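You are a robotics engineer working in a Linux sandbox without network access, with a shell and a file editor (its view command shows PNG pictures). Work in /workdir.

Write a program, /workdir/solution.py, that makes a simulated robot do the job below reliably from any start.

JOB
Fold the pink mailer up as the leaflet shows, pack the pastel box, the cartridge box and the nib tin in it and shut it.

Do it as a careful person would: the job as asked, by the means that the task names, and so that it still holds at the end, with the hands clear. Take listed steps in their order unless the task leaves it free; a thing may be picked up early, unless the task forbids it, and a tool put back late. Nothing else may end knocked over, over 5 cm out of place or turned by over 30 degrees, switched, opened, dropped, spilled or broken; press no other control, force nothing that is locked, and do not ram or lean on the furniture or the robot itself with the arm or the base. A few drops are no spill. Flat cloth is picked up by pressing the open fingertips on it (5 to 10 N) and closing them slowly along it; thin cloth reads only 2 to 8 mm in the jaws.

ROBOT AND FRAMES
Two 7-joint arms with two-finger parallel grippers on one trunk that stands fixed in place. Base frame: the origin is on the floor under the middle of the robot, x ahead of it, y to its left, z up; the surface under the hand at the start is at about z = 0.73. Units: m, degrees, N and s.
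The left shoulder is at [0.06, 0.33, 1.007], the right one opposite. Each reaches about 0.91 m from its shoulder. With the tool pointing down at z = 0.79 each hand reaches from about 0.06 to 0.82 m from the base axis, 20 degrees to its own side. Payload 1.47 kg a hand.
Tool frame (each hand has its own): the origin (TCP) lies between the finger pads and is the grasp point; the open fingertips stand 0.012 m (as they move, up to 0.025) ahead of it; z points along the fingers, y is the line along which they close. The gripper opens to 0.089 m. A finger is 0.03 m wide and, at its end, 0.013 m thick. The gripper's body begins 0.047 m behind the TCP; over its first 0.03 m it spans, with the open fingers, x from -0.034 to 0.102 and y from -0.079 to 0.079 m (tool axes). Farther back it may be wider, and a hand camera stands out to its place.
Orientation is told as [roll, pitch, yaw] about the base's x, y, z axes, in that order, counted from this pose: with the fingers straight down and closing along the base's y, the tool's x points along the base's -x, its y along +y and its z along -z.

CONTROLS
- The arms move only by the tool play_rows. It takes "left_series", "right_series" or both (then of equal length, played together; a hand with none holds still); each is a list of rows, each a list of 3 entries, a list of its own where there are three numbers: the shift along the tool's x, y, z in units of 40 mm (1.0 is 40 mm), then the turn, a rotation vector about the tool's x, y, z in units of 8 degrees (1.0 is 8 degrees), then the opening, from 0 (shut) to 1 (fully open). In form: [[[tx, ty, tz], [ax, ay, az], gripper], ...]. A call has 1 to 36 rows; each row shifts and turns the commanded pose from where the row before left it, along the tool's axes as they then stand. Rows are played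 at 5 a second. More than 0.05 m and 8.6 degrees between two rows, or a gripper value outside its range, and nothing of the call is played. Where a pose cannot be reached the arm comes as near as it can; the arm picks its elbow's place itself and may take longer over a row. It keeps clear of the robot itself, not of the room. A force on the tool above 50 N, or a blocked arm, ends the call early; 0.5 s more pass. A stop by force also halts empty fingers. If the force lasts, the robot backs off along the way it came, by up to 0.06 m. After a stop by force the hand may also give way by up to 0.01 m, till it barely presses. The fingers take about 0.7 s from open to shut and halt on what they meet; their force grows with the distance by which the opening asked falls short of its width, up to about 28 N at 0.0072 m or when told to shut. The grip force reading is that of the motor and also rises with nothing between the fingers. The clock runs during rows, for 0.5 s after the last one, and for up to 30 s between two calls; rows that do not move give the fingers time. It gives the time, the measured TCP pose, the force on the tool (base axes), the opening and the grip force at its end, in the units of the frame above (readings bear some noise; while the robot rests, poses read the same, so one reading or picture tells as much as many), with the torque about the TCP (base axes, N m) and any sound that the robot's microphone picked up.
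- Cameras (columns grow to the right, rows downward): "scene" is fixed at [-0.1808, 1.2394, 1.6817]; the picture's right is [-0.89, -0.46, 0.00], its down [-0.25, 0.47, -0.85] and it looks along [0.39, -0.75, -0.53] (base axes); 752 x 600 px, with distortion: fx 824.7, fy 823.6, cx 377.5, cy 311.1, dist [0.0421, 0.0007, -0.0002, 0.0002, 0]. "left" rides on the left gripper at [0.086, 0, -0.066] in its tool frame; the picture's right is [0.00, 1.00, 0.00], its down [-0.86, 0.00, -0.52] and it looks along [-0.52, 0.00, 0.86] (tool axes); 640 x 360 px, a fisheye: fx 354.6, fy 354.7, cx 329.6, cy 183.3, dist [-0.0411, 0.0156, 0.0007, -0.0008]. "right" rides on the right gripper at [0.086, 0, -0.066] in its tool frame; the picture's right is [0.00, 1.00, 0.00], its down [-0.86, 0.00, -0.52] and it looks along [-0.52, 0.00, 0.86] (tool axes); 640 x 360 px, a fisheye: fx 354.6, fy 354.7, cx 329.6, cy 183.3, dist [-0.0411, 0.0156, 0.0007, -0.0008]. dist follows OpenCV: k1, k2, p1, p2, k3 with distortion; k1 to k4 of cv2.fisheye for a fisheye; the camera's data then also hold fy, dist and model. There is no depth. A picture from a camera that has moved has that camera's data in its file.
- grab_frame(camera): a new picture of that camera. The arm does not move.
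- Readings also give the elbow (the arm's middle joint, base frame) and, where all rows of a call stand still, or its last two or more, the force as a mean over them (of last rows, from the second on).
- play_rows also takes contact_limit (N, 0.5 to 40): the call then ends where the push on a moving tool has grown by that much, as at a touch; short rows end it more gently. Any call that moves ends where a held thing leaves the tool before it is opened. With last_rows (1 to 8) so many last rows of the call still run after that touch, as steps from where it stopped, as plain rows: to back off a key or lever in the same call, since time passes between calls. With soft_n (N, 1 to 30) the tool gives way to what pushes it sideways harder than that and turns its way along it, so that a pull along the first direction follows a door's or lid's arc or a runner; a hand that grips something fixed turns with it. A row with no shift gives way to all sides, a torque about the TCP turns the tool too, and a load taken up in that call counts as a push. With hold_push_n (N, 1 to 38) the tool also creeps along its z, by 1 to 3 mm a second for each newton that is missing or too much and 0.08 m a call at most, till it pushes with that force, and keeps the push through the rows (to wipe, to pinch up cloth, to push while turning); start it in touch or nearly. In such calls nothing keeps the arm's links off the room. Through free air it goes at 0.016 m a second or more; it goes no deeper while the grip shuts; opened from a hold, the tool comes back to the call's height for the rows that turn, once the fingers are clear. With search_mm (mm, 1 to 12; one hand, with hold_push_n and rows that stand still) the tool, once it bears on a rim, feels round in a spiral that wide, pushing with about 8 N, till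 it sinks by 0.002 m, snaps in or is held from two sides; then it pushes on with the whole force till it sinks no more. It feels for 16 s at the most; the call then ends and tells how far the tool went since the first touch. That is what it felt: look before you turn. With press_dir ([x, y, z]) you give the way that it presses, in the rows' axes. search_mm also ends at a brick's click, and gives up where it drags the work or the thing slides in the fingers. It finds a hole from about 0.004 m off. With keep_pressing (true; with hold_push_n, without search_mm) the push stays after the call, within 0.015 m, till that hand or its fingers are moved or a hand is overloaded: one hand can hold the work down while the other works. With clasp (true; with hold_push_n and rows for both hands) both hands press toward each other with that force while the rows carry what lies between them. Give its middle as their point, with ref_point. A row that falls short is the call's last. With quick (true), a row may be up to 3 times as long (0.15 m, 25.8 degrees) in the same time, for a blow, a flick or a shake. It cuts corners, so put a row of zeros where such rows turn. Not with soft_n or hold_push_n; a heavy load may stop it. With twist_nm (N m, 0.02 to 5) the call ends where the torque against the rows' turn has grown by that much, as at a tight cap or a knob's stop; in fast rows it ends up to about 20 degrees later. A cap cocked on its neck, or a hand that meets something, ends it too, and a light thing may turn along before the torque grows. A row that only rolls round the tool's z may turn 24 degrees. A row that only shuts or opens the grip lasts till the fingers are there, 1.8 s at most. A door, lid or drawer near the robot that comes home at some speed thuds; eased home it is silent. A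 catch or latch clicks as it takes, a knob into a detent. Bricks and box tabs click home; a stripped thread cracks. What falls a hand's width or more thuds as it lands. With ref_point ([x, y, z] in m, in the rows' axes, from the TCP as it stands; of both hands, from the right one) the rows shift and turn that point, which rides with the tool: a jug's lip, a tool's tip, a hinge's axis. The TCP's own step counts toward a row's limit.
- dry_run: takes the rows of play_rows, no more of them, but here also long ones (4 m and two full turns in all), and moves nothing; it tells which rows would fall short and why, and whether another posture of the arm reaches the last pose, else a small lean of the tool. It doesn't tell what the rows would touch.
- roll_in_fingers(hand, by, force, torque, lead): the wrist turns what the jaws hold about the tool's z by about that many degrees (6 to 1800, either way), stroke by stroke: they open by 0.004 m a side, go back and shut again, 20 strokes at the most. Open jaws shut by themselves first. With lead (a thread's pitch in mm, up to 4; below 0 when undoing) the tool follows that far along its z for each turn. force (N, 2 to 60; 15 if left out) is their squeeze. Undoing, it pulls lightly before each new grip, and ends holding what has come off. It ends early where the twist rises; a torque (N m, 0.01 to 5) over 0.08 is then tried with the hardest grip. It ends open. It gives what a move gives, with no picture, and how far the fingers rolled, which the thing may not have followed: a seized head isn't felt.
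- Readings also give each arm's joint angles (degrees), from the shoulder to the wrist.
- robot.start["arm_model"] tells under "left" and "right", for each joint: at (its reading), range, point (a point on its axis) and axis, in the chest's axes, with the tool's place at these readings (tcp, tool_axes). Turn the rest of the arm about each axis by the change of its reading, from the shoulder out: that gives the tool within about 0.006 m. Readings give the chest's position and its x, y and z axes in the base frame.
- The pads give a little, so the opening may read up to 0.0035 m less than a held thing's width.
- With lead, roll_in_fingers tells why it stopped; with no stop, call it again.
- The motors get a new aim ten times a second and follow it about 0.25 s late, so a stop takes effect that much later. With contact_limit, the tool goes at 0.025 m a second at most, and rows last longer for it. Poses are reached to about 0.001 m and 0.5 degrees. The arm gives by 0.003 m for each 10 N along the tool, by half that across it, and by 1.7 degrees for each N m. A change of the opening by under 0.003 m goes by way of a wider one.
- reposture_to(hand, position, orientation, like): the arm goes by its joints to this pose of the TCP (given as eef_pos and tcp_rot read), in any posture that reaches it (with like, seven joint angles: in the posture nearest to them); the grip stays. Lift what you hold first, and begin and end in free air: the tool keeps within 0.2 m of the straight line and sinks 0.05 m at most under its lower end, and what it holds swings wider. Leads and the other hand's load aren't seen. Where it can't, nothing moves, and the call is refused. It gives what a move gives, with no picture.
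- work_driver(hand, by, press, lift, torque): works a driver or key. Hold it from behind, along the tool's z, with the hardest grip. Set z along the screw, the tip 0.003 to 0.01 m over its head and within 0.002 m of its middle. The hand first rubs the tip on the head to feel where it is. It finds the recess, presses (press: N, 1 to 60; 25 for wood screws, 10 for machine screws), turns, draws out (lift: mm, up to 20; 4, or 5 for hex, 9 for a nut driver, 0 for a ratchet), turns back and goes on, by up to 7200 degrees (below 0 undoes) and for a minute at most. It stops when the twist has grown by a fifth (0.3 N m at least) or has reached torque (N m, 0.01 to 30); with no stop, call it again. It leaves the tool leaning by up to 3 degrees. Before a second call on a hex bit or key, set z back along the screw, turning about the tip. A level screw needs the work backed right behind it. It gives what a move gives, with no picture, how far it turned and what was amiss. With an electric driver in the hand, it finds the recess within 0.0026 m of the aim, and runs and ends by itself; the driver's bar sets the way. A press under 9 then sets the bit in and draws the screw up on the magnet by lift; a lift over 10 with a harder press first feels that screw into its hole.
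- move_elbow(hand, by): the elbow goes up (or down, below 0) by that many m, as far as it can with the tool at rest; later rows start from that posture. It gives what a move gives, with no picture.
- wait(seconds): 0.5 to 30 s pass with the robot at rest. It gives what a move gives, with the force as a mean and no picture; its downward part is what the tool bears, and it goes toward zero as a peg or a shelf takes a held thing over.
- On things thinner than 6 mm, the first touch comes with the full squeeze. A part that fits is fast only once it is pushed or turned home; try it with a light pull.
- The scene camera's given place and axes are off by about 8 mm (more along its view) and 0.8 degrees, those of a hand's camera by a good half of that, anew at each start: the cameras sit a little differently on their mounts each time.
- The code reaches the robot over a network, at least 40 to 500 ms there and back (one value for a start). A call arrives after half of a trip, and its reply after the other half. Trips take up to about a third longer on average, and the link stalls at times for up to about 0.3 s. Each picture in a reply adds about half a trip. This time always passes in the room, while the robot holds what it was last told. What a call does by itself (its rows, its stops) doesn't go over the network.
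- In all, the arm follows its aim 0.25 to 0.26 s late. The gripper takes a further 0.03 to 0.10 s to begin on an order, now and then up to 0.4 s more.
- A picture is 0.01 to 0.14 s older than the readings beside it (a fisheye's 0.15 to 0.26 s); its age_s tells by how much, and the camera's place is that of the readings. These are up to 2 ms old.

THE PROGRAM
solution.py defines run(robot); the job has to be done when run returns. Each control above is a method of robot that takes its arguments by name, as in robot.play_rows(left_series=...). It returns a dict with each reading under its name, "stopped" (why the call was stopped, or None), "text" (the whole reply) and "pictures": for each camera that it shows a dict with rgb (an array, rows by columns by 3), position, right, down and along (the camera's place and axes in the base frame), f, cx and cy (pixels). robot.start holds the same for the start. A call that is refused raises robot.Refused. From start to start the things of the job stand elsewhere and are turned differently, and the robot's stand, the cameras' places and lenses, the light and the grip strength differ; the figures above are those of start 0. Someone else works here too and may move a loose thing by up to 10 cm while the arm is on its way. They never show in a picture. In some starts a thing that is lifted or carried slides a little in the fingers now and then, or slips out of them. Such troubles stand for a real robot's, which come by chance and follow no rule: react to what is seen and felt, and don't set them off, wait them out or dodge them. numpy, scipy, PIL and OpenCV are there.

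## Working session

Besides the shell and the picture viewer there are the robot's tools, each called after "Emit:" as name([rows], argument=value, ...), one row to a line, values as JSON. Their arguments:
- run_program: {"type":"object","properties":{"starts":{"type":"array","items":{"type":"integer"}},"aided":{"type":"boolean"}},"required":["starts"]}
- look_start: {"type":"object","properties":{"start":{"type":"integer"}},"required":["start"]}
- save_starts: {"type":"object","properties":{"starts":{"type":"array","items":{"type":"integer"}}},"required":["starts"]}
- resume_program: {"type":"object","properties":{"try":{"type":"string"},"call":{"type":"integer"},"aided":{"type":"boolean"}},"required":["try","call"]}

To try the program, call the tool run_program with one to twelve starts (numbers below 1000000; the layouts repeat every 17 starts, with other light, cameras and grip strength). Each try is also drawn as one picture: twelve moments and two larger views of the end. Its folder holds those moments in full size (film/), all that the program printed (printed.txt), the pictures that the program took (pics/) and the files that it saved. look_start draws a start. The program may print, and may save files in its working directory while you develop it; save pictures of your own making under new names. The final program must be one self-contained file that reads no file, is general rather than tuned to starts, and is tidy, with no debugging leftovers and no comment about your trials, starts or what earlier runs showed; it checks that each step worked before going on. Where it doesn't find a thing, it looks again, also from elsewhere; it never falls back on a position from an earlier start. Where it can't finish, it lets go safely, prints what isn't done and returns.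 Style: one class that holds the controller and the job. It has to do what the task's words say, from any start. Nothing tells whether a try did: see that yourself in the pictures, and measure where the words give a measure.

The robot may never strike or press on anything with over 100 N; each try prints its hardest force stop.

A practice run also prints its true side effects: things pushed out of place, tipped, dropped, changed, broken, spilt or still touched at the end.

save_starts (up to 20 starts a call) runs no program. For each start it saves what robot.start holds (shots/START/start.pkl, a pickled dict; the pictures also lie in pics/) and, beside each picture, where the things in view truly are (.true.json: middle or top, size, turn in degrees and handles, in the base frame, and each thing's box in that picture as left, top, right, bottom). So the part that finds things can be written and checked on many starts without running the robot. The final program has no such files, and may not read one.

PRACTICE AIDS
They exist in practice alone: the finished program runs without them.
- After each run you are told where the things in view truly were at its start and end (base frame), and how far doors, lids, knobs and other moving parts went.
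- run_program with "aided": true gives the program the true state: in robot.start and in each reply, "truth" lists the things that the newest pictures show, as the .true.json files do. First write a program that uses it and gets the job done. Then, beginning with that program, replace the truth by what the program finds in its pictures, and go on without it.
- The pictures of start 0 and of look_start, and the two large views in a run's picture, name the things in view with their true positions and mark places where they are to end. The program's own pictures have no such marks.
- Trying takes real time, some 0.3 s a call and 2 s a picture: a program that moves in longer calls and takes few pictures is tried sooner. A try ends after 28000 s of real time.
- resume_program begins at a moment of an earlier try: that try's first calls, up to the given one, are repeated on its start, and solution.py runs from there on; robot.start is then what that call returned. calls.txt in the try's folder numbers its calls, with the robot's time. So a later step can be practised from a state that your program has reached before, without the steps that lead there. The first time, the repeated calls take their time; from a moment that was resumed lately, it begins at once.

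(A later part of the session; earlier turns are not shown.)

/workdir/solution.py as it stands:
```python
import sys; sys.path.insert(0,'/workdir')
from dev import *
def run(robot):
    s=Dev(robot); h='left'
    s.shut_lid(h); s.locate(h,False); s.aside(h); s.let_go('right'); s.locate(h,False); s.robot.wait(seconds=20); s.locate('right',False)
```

```bash
cd /workdir; ls; wc -l job.py dev.py solution.py; cat job.py
```

```text
__pycache__
aims
cam.py
core.py
dev.py
geo0.py
job.py
kin.py
lib.py
mont.py
pics
push.py
runs
shots
solution.py
start0
v
  668 job.py
   75 dev.py
    5 solution.py
  748 total
import re
from collections import namedtuple

import numpy as np
from scipy.spatial.transform import Rotation

Pose = namedtuple('Pose', 'p R gap step', defaults=(25,))
Frame = namedtuple('Frame', 'origin axes')

HANDS = ('left', 'right')
OTHER = {'left': 'right', 'right': 'left'}
SIDE = {'left': -1, 'right': 1}
SHOULDER = {'left': np.array([60., 330., 0.]), 'right': np.array([60., -330., 0.])}
UP = np.array([0., 0., 1.])
TOOL_DOWN = np.diag([-1., 1., -1.])
OPEN = 88.8
CARD = 2.6

# The flat blank in mm: x to its right side, y toward its lid, from the middle of its floor.
HALF_OUTLINE = [(85, -104), (85, -102), (106, -100.5), (130, -85), (130, -51), (143, -50), (150, -46.5), (203.5, -43),
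                (203.5, 43), (150, 46.5), (143, 50), (130, 51), (130, 85), (106, 100.5), (85, 103), (77.3, 107),
                (92, 110), (107, 124), (123.5, 148), (123.5, 177), (77.3, 192), (73, 198.5), (73, 228), (67, 242),
                (53, 248)]
OUTLINE = np.array(HALF_OUTLINE + [(-x, y) for x, y in HALF_OUTLINE[::-1]])
# Where a finger can push the blank: x, y, the middle heading of the push and how far it may stray from that.
PINS = [(145, 57.3, 225, 45), (145, -57.3, 135, 45), (112, 108, 182, 42), (92.3, 198.8, 216, 36), (183, 51.5, 266, 10),
        (183, -51.5, 94, 10), (45, -110.8, 90, 10), (30, 254.8, 270, 10), (218.5, 28, 180, 10), (218.5, -28, 180, 10)]
BALANCE = 49j
GYRATION = 122
CELL = 4
MAP_CORNER = 100 - 800j
MAP_SHAPE = (250, 400)


def vec(*values):
    return np.array(values, float)


def cos(angle):
    return np.cos(np.radians(angle))


def sin(angle):
    return np.sin(np.radians(angle))


def heading(angle):
    return vec(cos(angle), sin(angle), 0)


def azimuth(v):
    return np.degrees(np.arctan2(v[1], v[0]))


def wrap(angle):
    return (angle + 180) % 360 - 180


def turn(axis, angle):
    return Rotation.from_rotvec(np.asarray(axis, float) * angle, degrees=True).as_matrix()


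def rotvec(R):
    return Rotation.from_matrix(R).as_rotvec(degrees=True)


def ahead(gap):
    """How far the fingertips stand ahead of the TCP at this opening."""
    return np.sqrt(55 ** 2 - (gap / 2 - 8.9) ** 2) - 29.85


def tip(pose):
    return pose.p + pose.R[:, 2] * ahead(pose.gap)


def shifted(pose, by, step=25):
    return Pose(pose.p + by, pose.R, pose.gap, step)


def point(frame, *local):
    return frame.origin + frame.axes @ vec(*local)


def inner(frame, x, y, angle):
    """A frame that stands at (x, y) of another, turned by the angle."""
    return Frame(point(frame, x, y, 0), frame.axes @ turn(UP, angle))


def stance(frame, spot, camera, lean=(0, 0), gap=0, part=(0, 0), step=25):
    """The pose that puts a part of the fingertips (an offset from their middle) on a spot of the frame.

    camera is the heading of the camera's side, lean how far the wrist leans toward the frame's x and y.
    """
    side, up = frame.axes @ heading(camera), frame.axes[:, 2]
    tilt = turn(np.cross(up, frame.axes @ vec(*lean, 0)), 1)
    R = tilt @ np.stack([side, np.cross(side, up), -up], 1)
    return Pose(point(frame, *spot) - tilt @ frame.axes @ vec(*part, 0) - R[:, 2] * ahead(gap), R, gap, step)


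def swung(pose, hinge, angle, step=25):
    """The pose carried round a crease: the frame's y axis, turning from its x toward its z."""
    spin, pivot = turn(np.cross(hinge.axes[:, 0], hinge.axes[:, 2]), angle), point(hinge, 0, 0, CARD / 2)
    return Pose(pivot + spin @ (pose.p - pivot), spin @ pose.R, pose.gap, step)


def on_flap(angle, length, depth):
    """Where an upright finger's inner edge stands to hold a flap at this angle, reaching so deep past its end."""
    reach = (length * cos(angle), length * sin(angle) - depth) if angle < 90 else \
        ((length - depth) * cos(angle), (length - depth) * sin(angle))
    return reach[0] + CARD / 2 * sin(angle), 0, reach[1] + CARD / 2 * (1 - cos(angle))


def along_outline(corners, spacing):
    """Evenly spaced points round a polygon, as complex numbers."""
    ring = np.r_[corners, corners[:1]] @ (1, 1j)
    run = np.r_[0, np.cumsum(abs(np.diff(ring)))]
    return np.interp(np.arange(0, run[-1], spacing), run, ring)


def pushes():
    """Each push of the blank: the finger's spot, its way in, the push's direction and the blank's turn per mm."""
    found = []
    for x, y, middle, spread in PINS:
        for angle in np.linspace(middle - spread, middle + spread, 2 * (spread // 10) + 1):
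            push = np.array([complex(x, y), complex(cos(middle), sin(middle)), complex(cos(angle), sin(angle))])
            found += [push, -push.conj()]
    spot, inward, direction = np.array(found).T
    return spot, inward, direction, ((spot - BALANCE).conj() * direction).imag / GYRATION ** 2


def pushed(middle, yaw, direction, curve, length):
    """Where a push leaves the blank's middle of balance, and its yaw in radians."""
    swing = curve * length
    return middle + direction * np.exp(1j * (yaw + swing / 2)) * length * np.sinc(swing / 2 / np.pi), yaw + swing


class MailerJob:
    def __init__(self, robot):
        self.robot = robot
        self.reply = robot.start
        self.aim = {hand: self.measured(hand) for hand in HANDS}
        self.table = Frame(vec(0, 0, 730), np.eye(3))
        self.box = None
        self.lid_lean = 6

    # Controller

    def measured(self, hand):
        R = Rotation.from_euler('xyz', self.reply[hand + '_tcp_rot'], degrees=True).as_matrix() @ TOOL_DOWN
        return Pose(1000 * vec(*self.reply[hand + '_eef_pos']), R, 1000 * self.reply[hand + '_finger_gap'])

    def force(self, hand):
        return vec(*self.reply.get(hand + '_mean force', self.reply[hand + '_contact_force']))

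    def route(self, hand, poses, swing=6):
        """One pose a row, from the present aim through the given poses."""
        path = [self.aim[hand]]
        for goal in poses:
            start = path[-1]
            spin = rotvec(start.R.T @ goal.R)
            rows = max(np.linalg.norm(goal.p - start.p) / goal.step, np.linalg.norm(spin) / swing)
            rows = max(1, int(np.ceil(rows - 1e-3)))
            path += [Pose(start.p + (goal.p - start.p) * k / rows, start.R @ turn(spin, k / rows), goal.gap, goal.step)
                     for k in range(1, rows + 1)]
        return path[1:]

    def rows(self, hand, path):
        return [[(a.R.T @ (b.p - a.p) / 40).tolist(), (rotvec(a.R.T @ b.R) / 8).tolist(),
                 float(np.clip(b.gap / OPEN, 0, 1))] for a, b in zip([self.aim[hand]] + path, path)]

    def send(self, hand, path, **options):
        """Plays the rows; gives why they ended early, if they did."""
        self.reply = self.robot.play_rows(**{hand + '_series': self.rows(hand, path)}, **options)
        stopped = self.reply['stopped']
        if stopped:
            self.aim[OTHER[hand]] = self.measured(OTHER[hand])._replace(gap=self.aim[OTHER[hand]].gap)
        if stopped or 'short by' in self.reply['text']:
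            self.aim[hand] = self.measured(hand)._replace(gap=path[-1].gap)
            return stopped or 'out of reach'
        self.aim[hand] = path[-1]
        return None

    def move(self, hand, *poses, swing=6, rest=0, **options):
        """Moves through the poses; gives None, or why the hand did not get there.

        Card that slides off a finger ends a call and slackens both hands, so then both take up their aims again.
        """
        path = self.route(hand, poses, swing)
        path += [path[-1]] * rest
        for _ in range(12):
            holding = self.aim[OTHER[hand]]
            trouble = self.send(hand, path[:36], **options)
            row = re.search(r'row (\d+).*left the tool', self.reply['text'])
            if row:
                self.send(OTHER[hand], self.route(OTHER[hand], [holding._replace(step=5)]))
                path = self.route(hand, path[min(int(row[1]), len(path)) - 1:], swing)
            elif trouble or len(path) <= 36:
                return trouble
            else:
                path = path[36:]
        return 'stopped again and again'

    def home(self, hand, pose):
        """Goes to a pose in free air by the joints, in the arm's natural posture."""
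        outward = azimuth(pose.p - SHOULDER[hand])
        like = [SIDE[hand] * outward, 10, 0, 120, 0, 50, -SIDE[hand] * wrap(azimuth(pose.R[:, 0]) - outward)]
        angles = Rotation.from_matrix(pose.R @ TOOL_DOWN).as_euler('xyz', degrees=True)
        self.reply = self.robot.reposture_to(hand=hand, position=(pose.p / 1000).tolist(),
                                             orientation=angles.tolist(), like=like)
        self.aim[hand] = pose._replace(gap=self.aim[hand].gap)

    def upright(self, pose, height):
        axis = np.cross(pose.R[:, 2], -UP)
        R = turn(axis / max(np.linalg.norm(axis), 1e-9), np.degrees(np.arccos(min(1, -pose.R[2, 2])))) @ pose.R
        spot = tip(pose)
        spot[2] = max(spot[2], self.table.origin[2] + height)
        return Pose(spot + UP * ahead(pose.gap), R, pose.gap, 50)

    def fly(self, hand, goal, height, later=0):
        """Rises to the height, turns the way that the wrist allows, crosses over and eases down to the goal."""
        a, b = self.upright(self.aim[hand], height), self.upright(goal, height)
        out_a, out_b = azimuth(a.p - SHOULDER[hand]), azimuth(b.p - SHOULDER[hand])
        twist = -SIDE[hand] * self.reply[hand + '_joint angles'][6]
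        twist += wrap(azimuth(a.R[:, 0]) - out_a - twist)
        spin = wrap(azimuth(b.R[:, 0]) + later - out_b) - later - twist + wrap(out_b - out_a)
        rows = int(max(1, np.ceil(abs(spin) / 22), np.ceil(np.linalg.norm(b.p - a.p) / 50)))
        across = [Pose(a.p + (b.p - a.p) * k / rows, turn(UP, spin * k / rows) @ a.R, goal.gap, 50)
                  for k in range(1, rows + 1)]
        drop = tip(b)[2] - tip(goal)[2]
        down = [shifted(goal, UP * rise, 45) for rise in (drop, 70, 40, 20, 7, 0) if rise <= drop + 1e-6]
        return self.move(hand, a, a, *across, *down, swing=22.5, quick=True)

    def land(self, hand, pose, sink):
        """The poses that set the fingers down gently and push them in by sink, without a sideways thrust."""
        back = heading(azimuth(SHOULDER[hand] - pose.p))
        return [shifted(pose, 5 * UP, 8), shifted(pose, -2 * UP, 2), shifted(pose, (0.3 * back - UP) * sink, 2.5)]

    def hold(self, hand, pose, height, push=28):
        """Pins the card to the table with the shut fingers."""
        self.fly(hand, shifted(pose, 20 * UP), height)
        self.move(hand, *self.land(hand, pose, 5), rest=1)
        for _ in range(2):
            felt = self.force(hand)
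            more = vec(felt[0] / 4, felt[1] / 4, (felt[2] - push) / 3)
            self.move(hand, shifted(self.aim[hand], np.clip(more, -6, 6), 2.5), rest=1)

    def press(self, hand, toward, newtons, give=0.4, most=12):
        """Moves on toward something till it pushes back with this force; tells whether it does."""
        for _ in range(6):
            missing = newtons + self.force(hand) @ toward
            if abs(missing) < max(1, 0.2 * newtons):
                return True
            more = np.clip(missing * give, -3, min(3, most))
            most -= more
            if abs(more) < 0.2 or self.move(hand, shifted(self.aim[hand], toward * more, 1.5), rest=2):
                break
        return False

    def settle(self, hand, pose, within=0.8):
        """Creeps till the hand truly stands at the pose, whatever load and friction hold it off."""
        for _ in range(6):
            miss = pose.p - self.measured(hand).p
            if abs(miss).max() < within or self.move(hand, shifted(self.aim[hand], 0.8 * miss, 3), rest=1):
                break

    # Carrying the things

    def grip_pose(self, frame, size, gap, rise=0, step=25):
        """The jaws across a thing's upper part, near the end that the frame's x points to."""
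        return stance(frame, (size[0] / 2 - 20, 0, size[2] - 8 + rise), 0, (12, 0), gap, step=step)

    def pick(self, hand, frame, size):
        self.fly(hand, self.grip_pose(frame, size, size[1] + 22, 16), 200)
        self.move(hand, *(self.grip_pose(frame, size, size[1] + slack, step=6) for slack in (22, 8, -12)), rest=3)
        return abs(self.measured(hand).gap - size[1]) < 6

    def set_down(self, hand, frame, size, rise=0.5):
        loose = self.grip_pose(frame, size, size[1] + 7, rise)
        self.move(hand, self.grip_pose(frame, size, size[1] - 12, rise + 6, 12), loose._replace(gap=size[1] - 12, step=3),
                  loose, loose, loose, shifted(loose, 16 * UP, 8))

    def stow(self, hand, size, first, last):
        """Lowers the held thing into the mailer where the jaws have room, and slides it on to its place."""
        def place(x, y):
            return Frame(point(self.box, x, y, CARD), self.box.axes @ turn(UP, -90))

        def held(y, rise):
            return self.grip_pose(place(first, y), size, size[1] - 12, rise, 20)

        def finger(x, back, depth, step=4):
            spot = (x - np.sign(last) * (size[1] / 2 + back), -22, CARD + size[2] - depth)
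            return stance(self.box, spot, -90, (0, -12), 0, (0, -15), step)
        entry, depth = size[0] / 2 - 48, size[0] / 2 - 36
        self.fly(hand, held(-50, 75), 215)
        self.move(hand, held(entry, 70), held(entry, 30), held(depth, 20))
        self.set_down(hand, place(first, depth), size, 0.5 if first != last else 13.5)
        self.note(hand, self.box, 'set'); self.locate(hand, False)
        if first != last:
            self.move(hand, *[finger(first, 10, -6, 15)] * 2, finger(first, 10, 3), finger(first, 3, 3), finger(first, 6, 3),
                      finger(first, 6, 9), finger(last, 12.2, 9, 6), rest=1)
            self.note(hand, self.box, 'slid')
            self.move(hand, finger(last, 16, 9), finger(last, 16, -8, 8))
        gap = self.aim[hand].gap
        self.move(hand, *(stance(self.box, spot, -90, (0, -12), gap) for spot in ((0, -25, 45), (0, -35, 80), (0, -80, 110))))

    # Placing the blank

    def clearance(self, spots):
        """How far spots of the table (complex numbers) are from things that must not be touched."""
        cells = (spots - MAP_CORNER) / CELL
        return self.room[np.clip(cells.real.astype(int), 0, MAP_SHAPE[0] - 1),
                         np.clip(cells.imag.astype(int), 0, MAP_SHAPE[1] - 1)]

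    def misplacement(self, middle, yaw):
        return np.hypot(abs(middle - self.site), 200 * np.angle(np.exp(1j * (yaw + np.pi / 2))))

    def balance(self):
        return complex(*point(self.box, 0, BALANCE.imag, 0)[:2]), np.radians(azimuth(self.box.axes[:, 0]))

    def plan_push(self):
        """The first push (hand, number, length) of a short series that brings the blank to the work site."""
        spot, inward, direction, curve = (v[None, :, None] for v in pushes())
< truncated lines 345-444 >
...5, 23, 32)), pad(45, 7, 55 + short / 2),
                  pad(58, 7), pad(70, 8), pad(80, 10), *(pad(angle, 11) for angle in range(90, 151, 10)),
                  shifted(pad(150, 11), hinge.axes @ vec(-2, 0, -5), 4), rest=2)
        self.note(hand, hinge, 'deep'); self.locate(hand, False)
        self.move(hand, *(pad(angle, 11) for angle in (140, 120, 100, 80)), pad(65, 5), shifted(pad(65, 0), 30 * UP))

    def pinch_ear(self, hand):
        """Lifts a back ear by its edge and takes it between the fingers; gives the grip's pose."""
        hinge = inner(self.half(hand), 85, 71, 0)

        def pad(angle, depth, gap=56, back=0, length=45):
            return stance(hinge, on_flap(angle, length, depth), 90, (gap / 16, back), gap, (gap / 2, 0), 14)
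        short, low = self.meet_edge(hand, pad(0, CARD / 2), hinge.axes[:, 0], 7, 100)
        self.move(hand, *(pad(angle, CARD / 2 - low, length=45 + short) for angle in (1, 3, 6, 10, 15, 20, 26, 32, 39, 46)),
                  pad(58, 3, length=45 + short / 2), pad(70, 4), pad(80, 12), pad(88, 22, back=15), pad(88, 26, back=30))
        grip = stance(hinge, (0, 0, 20), 90, (0, 30))
        self.move(hand, *(pad(88, 26, gap, 30) for gap in (40, 25, 12)), grip, rest=4)
        self.note(hand, hinge, 'grip')
        return grip

    def crank_back(self, hand, grip):
        """Folds the back wall well past square by its ear, which is swung out of the floor's way meanwhile."""
        hinge, crease = inner(self.half(hand), 85, 71, 0), inner(self.half(hand), 85, 49, 90)

        def through(*stops):
            wall, ear = np.array(stops).T
            marks = np.r_[0, np.cumsum(np.hypot(np.diff(wall), np.diff(ear)))]
            steps = np.linspace(0, marks[-1], int(marks[-1] // 7) + 2)[1:]
            return [swung(swung(grip, hinge, np.interp(step, marks, ear) - 90), crease, np.interp(step, marks, wall))
                    for step in steps]
        self.move(hand, *through((0, 90), (45, 90), (70, 50), (85, 0), (100, -22), (125, -32), (157, -37)), swing=7.5, rest=1)
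        self.note(hand, crease, 'deep'); self.locate(hand, False)
        self.move(hand, *through((157, -37), (125, -30), (106, -12)), swing=7.5)
        loose = self.aim[hand]._replace(gap=30)
        clear = shifted(loose, -50 * loose.R[:, 2])
        self.move(hand, loose, loose, loose, clear, shifted(clear, self.half(hand).axes @ vec(70, 0, 190), 45))
        self.home(hand, stance(self.half(hand), (250, 0, 230), 0, gap=30))

    def slide_box(self, hand, goal):
        """Drags the box by its front wall to another place."""
        def grip(frame, gap, z=22):
            return stance(frame, (30 * SIDE[hand], -49, z), 90 - 90 * SIDE[hand], gap=gap, step=14)
        self.fly(hand, shifted(grip(self.box, 50, 70), -6 * self.box.axes[:, 1]), 110)
        self.move(hand, grip(self.box, 50), grip(self.box, 20), grip(self.box, 0), rest=4)
        self.note(hand, self.box, 'grip')
        self.move(hand, grip(goal, 0), rest=2)
        self.move(hand, grip(goal, 44), grip(goal, 44), grip(goal, 44), grip(goal, 44, 90))
        self.box = goal

    def fold_back_ear(self, hand):
        """Swings a back ear in till it nearly lies on its wall."""
        def finger(x, y, z=15):
            return stance(self.half(hand), (x + 14, y, z), 0, (24, np.interp(y, (34, 60), (-12, 0))), step=14)
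        self.fly(hand, finger(150, 76, 24), 110)
        sweep = [finger(*stop) for stop in ((118, 76), (118, 58), (114, 42), (105, 31), (93, 23), (80, 18), (68, 21), (59, 28), (55, 34))]
        self.move(hand, *sweep, rest=2)
        self.note(hand, self.half(hand), 'ear'); self.locate(hand, False)
        self.move(hand, finger(62, 18), finger(80, 8), finger(110, 8), finger(140, 0, 30))

    def fold_front_ear(self, hand):
        """Swings a front ear in with one finger, while the other backs its wall."""
        half = self.half(hand)

        def jaws(x, inside, outside, z=22):
            return stance(half, (85 + x, -49 - (inside + outside) / 2, z), 0, gap=outside - inside, step=14)
        self.fly(hand, jaws(33, 47, 97, 50), 100)
        self.move(hand, *(jaws(*stop) for stop in ((33, 47, 97), (33, 5, 55), (31, -12, 38), (22, -24, 26), (5, -27, 23),
                                                   (-10, -24, 10), (-20, -17, 3), (-24, -10, 1))), rest=3)
        self.note(hand, half, 'ear'); self.locate(hand, False)
        self.move(hand, *(jaws(*stop) for stop in ((-20, -19, 1), (-8, -26, 1), (8, -28, 2), (25, -28, 6), (50, -28, 10))))

    def raise_side(self, hand):
        """Stands the inner wall up by its edge, then lifts the outer wall by the fold between the two."""
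        half = self.half(hand)
        top, foot, inward = inner(half, 146.5, -5, 0), inner(half, 88, -5, 0), -half.axes[:, 0]
        arc = (1, 3, 6, 10, 15, 20, 26, 32, 39, 46)

        def finger(hinge, spot, lean=0, step=12):
            return stance(hinge, spot, 0, (lean, 0), 0, (-15, 0), step)
        short, low = self.meet_edge(hand, finger(top, on_flap(0, 59, CARD / 2)), -inward, 9, 110)
        self.move(hand, *(finger(top, on_flap(angle, 59 + short, CARD / 2 - low)) for angle in arc),
                  *(finger(top, on_flap(*stop)) for stop in ((58, 56, 4), (70, 57, 14), (80, 57, 30))),
                  finger(foot, (68, 0, 8)), finger(foot, (68, 0, low + 1), step=2.5), finger(foot, (59, 0, low + 1), step=3), rest=1)
        self.note(hand, foot, 'stood'); self.locate(hand, False)
        self.press(hand, inward, 10, 0.45, 6)
        self.note(hand, foot, 'bitten')
        reach = (foot.origin - tip(self.aim[hand])) @ inward - 15
        self.move(hand, *(finger(foot, on_flap(angle, reach, CARD / 2 - low)) for angle in arc),
                  *(finger(foot, on_flap(*stop)) for stop in ((56, 55, 4), (66, 56, 7), (76, 56, 10), (84, 56, 12))), rest=1)
        self.note(hand, foot, 'up'); self.locate(hand, False)
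        self.move(hand, finger(half, (165, -5, 42), step=20), finger(half, (215, -15, 110), step=40))

    def clamp_ears(self, hand):
        """Pinches both ears of a side, which holds the box with its front and back walls nearly upright.

        Each wall is first swung square by its ear and let go, so that both spring back to the same lean.
        """
        half = self.half(hand)

        def jaws(y, z, gap, step=14):
            return stance(half, (86, y, z), -90, (0, -6 - 0.3 * y), gap, step=step)
        self.fly(hand, shifted(jaws(20, 100, 34), 110 * half.axes[:, 0]), 110)
        self.move(hand, jaws(16, 75, 34, 35), jaws(16, 40, 34))
        for wall, swing in ((1, 18), (-1, 10)):
            crease = inner(half, 86, 49 * wall, 90 * wall)
            start, end = (swung(jaws(20 * wall, 22, 0), crease, angle) for angle in (-swing, 0))
            self.move(hand, start._replace(gap=22), start._replace(gap=12), *[start] * 3, end, end, *[end._replace(gap=16)] * 3)
            self.note(hand, half, 'swung'); self.locate(hand, False)
        self.move(hand, jaws(0, 23, 16), jaws(0, 23, 0), rest=3)
        self.note(hand, half, 'both'); self.locate(hand, False)
        grip = self.measured(hand)
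        self.move(hand, shifted(self.aim[hand], -8 * UP, 2), rest=2)
        for _ in range(4):
            self.note(hand, half, 'down')
            missing = 4.5 - (grip.p - self.measured(hand).p)[2]
            if missing < 0.8:
                break
            self.move(hand, shifted(self.aim[hand], -UP * min(3, missing), 2), rest=2)
        self.move(hand, shifted(self.measured(hand)._replace(gap=0), -4 * UP, 3), rest=1)
        self.note(hand, half, 'held'); self.locate(hand, False)

    def unclamp(self, hand):
        pose = self.measured(hand)._replace(gap=24)
        self.move(hand, pose._replace(gap=0, step=4), pose, pose, pose, shifted(pose, 70 * UP),
                  shifted(pose, self.half(hand).axes @ vec(110, 0, 100), 40))
        self.aside(hand)

    def jaws(self, hand, x, y, z, gap, lean=0, step=10):
        """The slanted jaws over a side wall, told by the inner fingertip."""
        half = self.half(hand)
        pose = stance(half, (x, y, z), 90, (0, -np.interp(lean, (0, 20), (42, 36))), gap, (-gap / 2, 0))
        return swung(pose, Frame(point(half, x, y, z), half.axes), -lean, step)

    def astride(self, hand, z, gap, step=10):
        return self.jaws(hand, 85.5 - gap / 2, 28, z, gap, step=step)

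    def roll_side(self, hand):
        """Sweeps the inner wall over with one finger, while the other comes down behind the outer wall."""
        self.fly(hand, self.jaws(hand, 180, 4, 76, 54, 32), 110)
        sweep = ((140, 4, 76, 54, 32), (112, 4, 84, 54, 32), (68, 4, 86, 54, 32), (53, 4, 72, 50, 22), (50, 6, 56, 45, 10),
                 (51, 12, 46, 40))
        self.move(hand, *(self.jaws(hand, *stop) for stop in sweep), rest=1)
        self.note(hand, self.half(hand), 'rolled'); self.locate(hand, False)

    def latch_side(self, hand):
        """Squeezes both walls upright, then presses on the fold with the palm till the tab snaps into its slot."""
        half = self.half(hand)
        self.move(hand, *(self.jaws(hand, 91 - gap, 28, 29, gap) for gap in (29, 24, 20, 16)), self.astride(hand, 29, 11),
                  self.astride(hand, 29, 2), rest=3)
        self.note(hand, half, 'squeezed'); self.locate(hand, False)
        self.move(hand, *[self.astride(hand, 29, 8.5)] * 3)
        for z in (13, 10, 7, 4, 2):
            self.move(hand, self.jaws(hand, 80, 28, z, 8.5, step=2.5), rest=1)
            self.note(hand, half, 'pressed'); self.locate(hand, False)
            if 'click' in self.reply['text'] or self.force(hand)[2] > 36:
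                break
        self.move(hand, self.astride(hand, 22, 24), self.astride(hand, 30, 24), self.jaws(hand, 74, -10, 105, 24, step=25),
                  self.jaws(hand, 180, -20, 200, 24, step=45))
        self.home(hand, stance(half, (250, 0, 230), 0, gap=24))

    def hold_side(self, hand):
        """Holds the box by a finished side wall."""
        def jaws(z, gap, step=14):
            return stance(self.half(hand), (84.5, -22, z), -90, (0, -14), gap, step=step)
        self.fly(hand, shifted(jaws(100, 34), 110 * self.half(hand).axes[:, 0]), 110)
        self.move(hand, jaws(80, 34, 35), jaws(30, 34), jaws(30, 20), jaws(30, 0), rest=3)
        self.move(hand, jaws(28, 0, 2))
        self.note(hand, self.half(hand), 'holding')

    def lid(self, hand):
        """The frame of the standing lid: z runs up from the foot of the back wall, y points out of its back."""
        half = self.half(hand)
        return Frame(point(half, 0, 49, CARD / 2), half.axes @ turn((1, 0, 0), -self.lid_lean))

    def from_side(self, hand, camera):
        """Lays the tool over, beside the lid."""
        self.home(hand, stance(self.half(hand), (240, 40, 230), camera))
        self.move(hand, stance(self.lid(hand), (170, 0, 180), camera, (78, 0), 44), swing=12, quick=True)

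    def fold_tuck(self, hand):
        """Rolls the tuck flap over by its side edge: not far, since its spring is what holds the lid shut."""
        lid = self.lid(hand)
        crease = Frame(point(lid, 0, CARD / 2, 149.5), lid.axes[:, [2, 0, 1]] * (1, 1, -1))

        def jaws(x, gap, angle):
            return swung(stance(lid, (x, 0, 176.5), 0, (78, 0), gap), crease, angle)
        self.move(hand, jaws(54, 44, 0), jaws(54, 20, 0), jaws(54, 0, 0), rest=3)
        self.note(hand, lid, 'pinched'); self.locate(hand, False)
        self.move(hand, *(jaws(54, 0, angle) for angle in range(7, 113, 7)), swing=7.5, rest=1)
        self.note(hand, lid, 'rolled'); self.locate(hand, False)
        self.move(hand, jaws(54, 0, 70), *[jaws(54, 24, 62)] * 2, jaws(135, 24, 62), swing=7.5)

    def fold_wing(self, hand):
        """Sweeps a wing round with the front finger, then squeezes it flat against the lid."""
        lid = self.lid(hand)

        def jaws(x, y, gap=0, z=96):
            return stance(lid, (77.3 + x, y + 7 + gap / 2, z), 180, (78, 0), gap, step=10)
        self.move(hand, jaws(90, 10)._replace(step=25), jaws(34, 10)._replace(step=25))
        self.move(hand, *(jaws(*stop) for stop in ((33, -15), (29, -35), (20, -40), (10, -40), (8, -40, 20), (8, -40, 38), (-8, -40, 38),
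                                                   (-22, -34, 30), (-30, -26, 21), (-30, -16, 10), (-30, -8.3))), rest=3)
        self.note(hand, lid, 'flat'); self.locate(hand, False)
        self.move(hand, jaws(-28, -24, 20), jaws(-10, -36, 32), jaws(30, -36, 32), jaws(90, -36, 32, 130)._replace(step=25))

    def stand_up(self, hand):
        self.move(hand, stance(self.lid(hand), (190, 0, 200), 180, (78, 0), self.aim[hand].gap))
        self.home(hand, stance(self.half(hand), (250, 0, 230), 0))

    def pin_side(self, hand):
        """Holds the box down by the top of a side wall, clear of the lid's way."""
        self.hold(hand, stance(self.half(hand), (88.5, 0, 57.5), 0, (20, 0), 56, (-9, 0)), 190, 26)

    def shut_lid(self, hand):
        """The back finger pushes the lid down; on the way the front one bends the tuck in past the front wall."""
        half = self.half(hand)

        def on_lid(angle, off=0):
            return complex(48, 56.3) + complex(52.5, -CARD / 2 - off) * np.exp(1j * np.radians(90 + angle))

        def jaws(angle, lean, gap, off=0, step=8):
            back = on_lid(angle, off)
            return stance(half, (25, back.real, back.imag), 0, (-3, -lean), gap, (0, gap / 2), step)

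        def astride(angle, fold):
            span = (42 + complex(28, -CARD / 2) * np.exp(1j * np.radians(fold)) + CARD / 2 * 1j) * np.exp(1j * np.radians(angle - 90))
            return jaws(angle, np.angle(span, True), abs(span))
        start = jaws(-6, -20, 86, 14)
        self.fly(hand, shifted(start, -60 * start.R[:, 2]), 210)
        self.move(hand, start._replace(step=20), *(jaws(angle, -20, 86) for angle in (-4, 10, 24, 36)), rest=1)
        self.note(hand, half, 'pushed'); self.locate(hand, False)
        self.move(hand, jaws(42, -28, 63), *(astride(*stop) for stop in ((44, 58), (45, 72), (46, 86), (48, 100), (52, 108))), rest=1)
        self.note(hand, half, 'squeezed'); self.locate(hand, False)
        self.move(hand, astride(60, 110), astride(69, 110), rest=1)
        self.note(hand, half, 'in'); self.locate(hand, False)
        self.move(hand, jaws(71, 11, 50), jaws(76, 0, 58), jaws(84, -8, 62), jaws(90, -8, 62, step=4), rest=1)
        self.note(hand, half, 'down'); self.locate(hand, False)
        self.press(hand, -UP, 8)
        self.note(hand, half, 'shut'); self.locate(hand, False)

        def front(y, z, step):
            return stance(half, (25, y, z), 0, (-3, -14), 62, (0, -31), step)
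        self.move(hand, jaws(90, -8, 62, 5, 4), front(-72, 60, 10), front(-70, 47, 6), front(-50.5, 47, 4), rest=1)
        self.note(hand, half, 'square'); self.locate(hand, False)
        self.move(hand, front(-62, 52, 6), front(-62, 130, 25))

    def note(self, hand, frame, tag):
        pass
```

```bash
cd /workdir; cat dev.py; cat solution.py; cat cam.py; cat mont.py; ls runs | tail -5; ls shots/0 shots/0/pics
```

```text
import os,pickle,importlib
from job import *
np.set_printoptions(precision=1,suppress=True,linewidth=200)
PIV={'front wall':(0,-49),'back wall':(0,49),'right outer wall':(88,0),'left outer wall':(-88,0)}
FLATPIV={'lid':((0,104),['back wall']),'tuck flap':((0,198.5),['back wall','lid']),'right inner wall':((150,0),['right outer wall']),'left inner wall':((-150,0),['left outer wall'])}
class Dev(MailerJob):
    def __init__(s,robot):
        if 'left_eef_pos' not in robot.start: robot.start=robot.wait(seconds=0.5)
        super().__init__(robot)
        best=None
        for f in os.listdir('/workdir/aims'):
            if not f.startswith('j'): continue
            v=np.array(f[1:-4].split('_'),float)
            d=np.abs(v[1:]-s.key()[1:]).max()+abs(v[0]-s.key()[0])*0.3
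            if d<3 and (best is None or d<best[0]): best=(d,f)
        if best and s.reply['time']>0:
            s.__dict__.update(pickle.load(open('/workdir/aims/'+best[1],'rb'))); print('restored %.1f'%best[0])
    def key(s): return np.r_[s.reply['time'],[1000*v for h in HANDS for v in s.reply[h+'_eef_pos']]]
    def save(s):
        pickle.dump({k:v for k,v in s.__dict__.items() if k not in('robot','reply','truth')},open('/workdir/aims/j'+'_'.join('%.1f'%v for v in s.key())+'.pkl','wb'))
    def mark(s,tag):
        s.reply=s.robot.wait(seconds=0.5); s.save(); print('MARK',tag,s.reply['time'])
    def log(s,h,trouble=None):
        notes=' '.join(l for l in s.reply['text'].split('\n') if l and not l.startswith(('time','left_','right_','chest','left joints','right joints','stops so far')))
        if trouble or 'sound' in notes or 'click' in notes: print('  !',h,s.reply['time'],notes[:170])
        m=s.measured(h); c=s.aim[h]
        open('log.txt','a').write(f'{h[0]} t={s.reply["time"]} aim={c.p} err={m.p-c.p} F={s.force(h)} gap={m.gap:.1f} q={[round(v) for v in s.reply[h+"_joint angles"]]} el={1000*vec(*s.reply[h+"_elbow"])} | {s.measured(OTHER[h]).p} {s.force(OTHER[h])} {notes[:150]}\n')
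    def send(s,h,path,**kw):
        t=super().send(h,path,**kw); s.log(h,t)
        if t and 'left the tool' not in t and not kw.get('contact_limit'): s.locate(h); s.locate(); raise SystemExit
        return t
    def home(s,h,p): super().home(h,p); s.log(h)
    def note(s,h,F,tag):
        m=s.measured(h); print('  ',tag,h[0],'tip',(tip(m)-F.origin)@F.axes,'err',(m.p-s.aim[h].p)@F.axes,'gap %.1f/%.0f'%(m.gap,s.reply[h+'_finger_force']),'F',s.force(h)@F.axes)
    def locate(s,cam='scene',use=True):
        q=s.robot.grab_frame(camera=cam); 'heard' in q['text'] and print('  ! frame',q['text'][q['text'].index('heard'):][:30]); t=s.truth={t['name'].replace('pink mailer ',''):t for t in q.get('truth',[])}
        m=t.get('pink mailer'); ang=' '.join('%s=%d'%(''.join(w[0] for w in k.split()),round(v['now'])) for k,v in sorted(t.items()) if 'now' in v and abs(v['now'])>1.5)
        if not m: print('   unseen',ang); return
        A=[(0,0)];Bp=[m['centre'][:2]]
        for k,v in PIV.items():
            if k in t: A.append(v); Bp.append(t[k]['pivot'][:2])
        for k,(v,pre) in FLATPIV.items():
            if k in t and all(p in t and abs(t[p]['now'])<4 for p in pre): A.append(v); Bp.append(t[k]['pivot'][:2])
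        A=np.array(A,float); Bp=1000*np.array(Bp); a=A-A.mean(0); b=Bp-Bp.mean(0)
        y0=np.radians(m['yaw']); W=2*60**2
        yaw=np.degrees(np.arctan2((a[:,0]*b[:,1]-a[:,1]*b[:,0]).sum()+W*np.sin(y0),(a*b).sum()+W*np.cos(y0)))
        o=Bp.mean(0)-turn(UP,yaw)[:2,:2]@A.mean(0)
        for k in ('lid','right lid wing','left lid wing','tuck flap'):
            if k in t and 'back wall' not in t:
                v=(1000*vec(*t[k]['centre'])-vec(*o,731.3))@turn(UP,yaw); ang+=' (bw~%.0f)'%np.degrees(np.arctan2(v[2],v[1]-49)); break
        print('   at',o,'%.1f'%yaw,'tilt',m['tilt'],'t=%.0f'%s.reply['time'],ang)
        if use: s.box=Frame(vec(*o,730),turn(UP,yaw))
    def truthmap(s,edge=230):
        import cv2
        occ=np.zeros(MAP_SHAPE,np.uint8); X,Y=np.meshgrid(MAP_CORNER.real+CELL*(np.arange(MAP_SHAPE[0])+.5),MAP_CORNER.imag+CELL*(np.arange(MAP_SHAPE[1])+.5),indexing='ij')
        occ[(Y<-350)|(Y>270)|(X>650)]=1
        s.room=cv2.distanceTransform(1-occ,cv2.DIST_L2,5)*CELL; s.edge=edge; s.leaflet=650
    def place(s,site):
        s.truthmap(); s.site=site
        for k in range(8):
            e=s.misplacement(*s.balance())
            if e<14: break
            h,n,L=s.plan_push(); P=[v[n] for v in pushes()]; m,y=pushed(*s.balance(),P[2],P[3],L); o=m-BALANCE*np.exp(1j*y)
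            print('err %.0f push'%e,h,P[0],'%.0f'%np.angle(P[2],True),L,'-> %.0f %.0f %.1f'%(o.real,o.imag,np.degrees(y)))
            s.push_blank(h,n,L); s.park(h); s.locate()
    def park(s,h,height=120):
        s.fly(h,stance(s.table,(380,-300*SIDE[h],200),-90*SIDE[h],gap=s.aim[h].gap),height)
    def restart(s,gap=0):
        for h in HANDS:
            m=s.aim[h]=s.measured(h)
            if tip(m)[2]<900: s.move(h,shifted(m,UP*15,8),shifted(m,UP*(900-tip(m)[2])))
            s.home(h,stance(s.table,(380,-300*SIDE[h],220),-90*SIDE[h]))
        s.locate()
    def item(s,name):
        t=s.truth[name]; return Frame(vec(1000*t['centre'][0],1000*t['centre'][1],730),turn(UP,t['yaw'])),1000*vec(*t['size'])
import sys; sys.path.insert(0,'/workdir')
from dev import *
def run(robot):
    s=Dev(robot); h='left'
    s.shut_lid(h); s.locate(h,False); s.aside(h); s.let_go('right'); s.locate(h,False); s.robot.wait(seconds=20); s.locate('right',False)
import numpy as np, cv2, json
def load(path):
    d=json.load(open(path+'.json')); d['rgb']=cv2.imread(path+'.png')[...,::-1].copy(); return d
def project(c,P):
    P=np.asarray(P,float); A=np.array([c['right'],c['down'],c['along']],float)
    q=(P-np.array(c['position']))@A.T
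    k=c['dist']
    if c['model']=='fisheye':
        r=np.hypot(q[...,0],q[...,1])+1e-12; t=np.arctan2(r,q[...,2]); t2=t*t
        s=t*(1+t2*(k[0]+t2*(k[1]+t2*(k[2]+t2*k[3]))))/r
        x,y=q[...,0]*s,q[...,1]*s
    else:
        z=np.maximum(q[...,2],1e-3); a,b=q[...,0]/z,q[...,1]/z; r2=a*a+b*b; s=1+r2*(k[0]+r2*(k[1]+r2*k[4]))
        x=a*s+2*k[2]*a*b+k[3]*(r2+2*a*a); y=b*s+k[2]*(r2+2*b*b)+2*k[3]*a*b
    return np.stack([c['f']*x+c['cx'],c['fy']*y+c['cy']],-1)
def rect(c,o,ex,ey,xr,yr,res):
    xs=np.arange(xr[0],xr[1],res); ys=np.arange(yr[1],yr[0],-res)
    X,Y=np.meshgrid(xs,ys); P=np.array(o)+X[...,None]*np.array(ex)+Y[...,None]*np.array(ey)
    uv=project(c,P).astype(np.float32)
    return cv2.remap(c['rgb'],uv[...,0],uv[...,1],cv2.INTER_CUBIC)
import sys,glob,cv2,numpy as np
def mont(fs,out='/workdir/v/b.png',cols=2,scale=1.0):
    ims=[cv2.imread(f) for f in fs]
    h=max(i.shape[0] for i in ims); w=max(i.shape[1] for i in ims)
    o=[]
    for f,i in zip(fs,ims):
        c=np.zeros((h,w,3),np.uint8); c[:i.shape[0],:i.shape[1]]=i
        cv2.putText(c,f.split('/')[-1][:-4],(4,16),0,0.55,(0,255,255),1,cv2.LINE_AA); o.append(c)
    while len(o)%cols: o.append(np.zeros((h,w,3),np.uint8))
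    m=np.vstack([np.hstack(o[i:i+cols]) for i in range(0,len(o),cols)])
    if scale!=1: m=cv2.resize(m,None,fx=scale,fy=scale,interpolation=cv2.INTER_AREA if scale<1 else cv2.INTER_CUBIC)
    cv2.imwrite(out,m)
if __name__=='__main__':
    run=glob.glob('/workdir/runs/%03d_*'%int(sys.argv[1]))[0]
    pat=sys.argv[2] if len(sys.argv)>2 else '*'
    fs=sorted(sum([glob.glob(run+'/pics/'+p+'.png') for p in pat.split(',')],[]))
    fs=[f for f in fs if '/000_' not in f or pat!='*']
    mont(fs,cols=int(sys.argv[3]) if len(sys.argv)>3 else 2,scale=float(sys.argv[4]) if len(sys.argv)>4 else 1)
105_start0
106_start0
107_start0
108_start0
109_start0
shots/0:
pics
start.pkl

shots/0/pics:
000_left.json
000_left.png
000_left.true.json
000_right.json
000_right.png
000_right.true.json
000_scene.json
000_scene.png
000_scene.true.json
```

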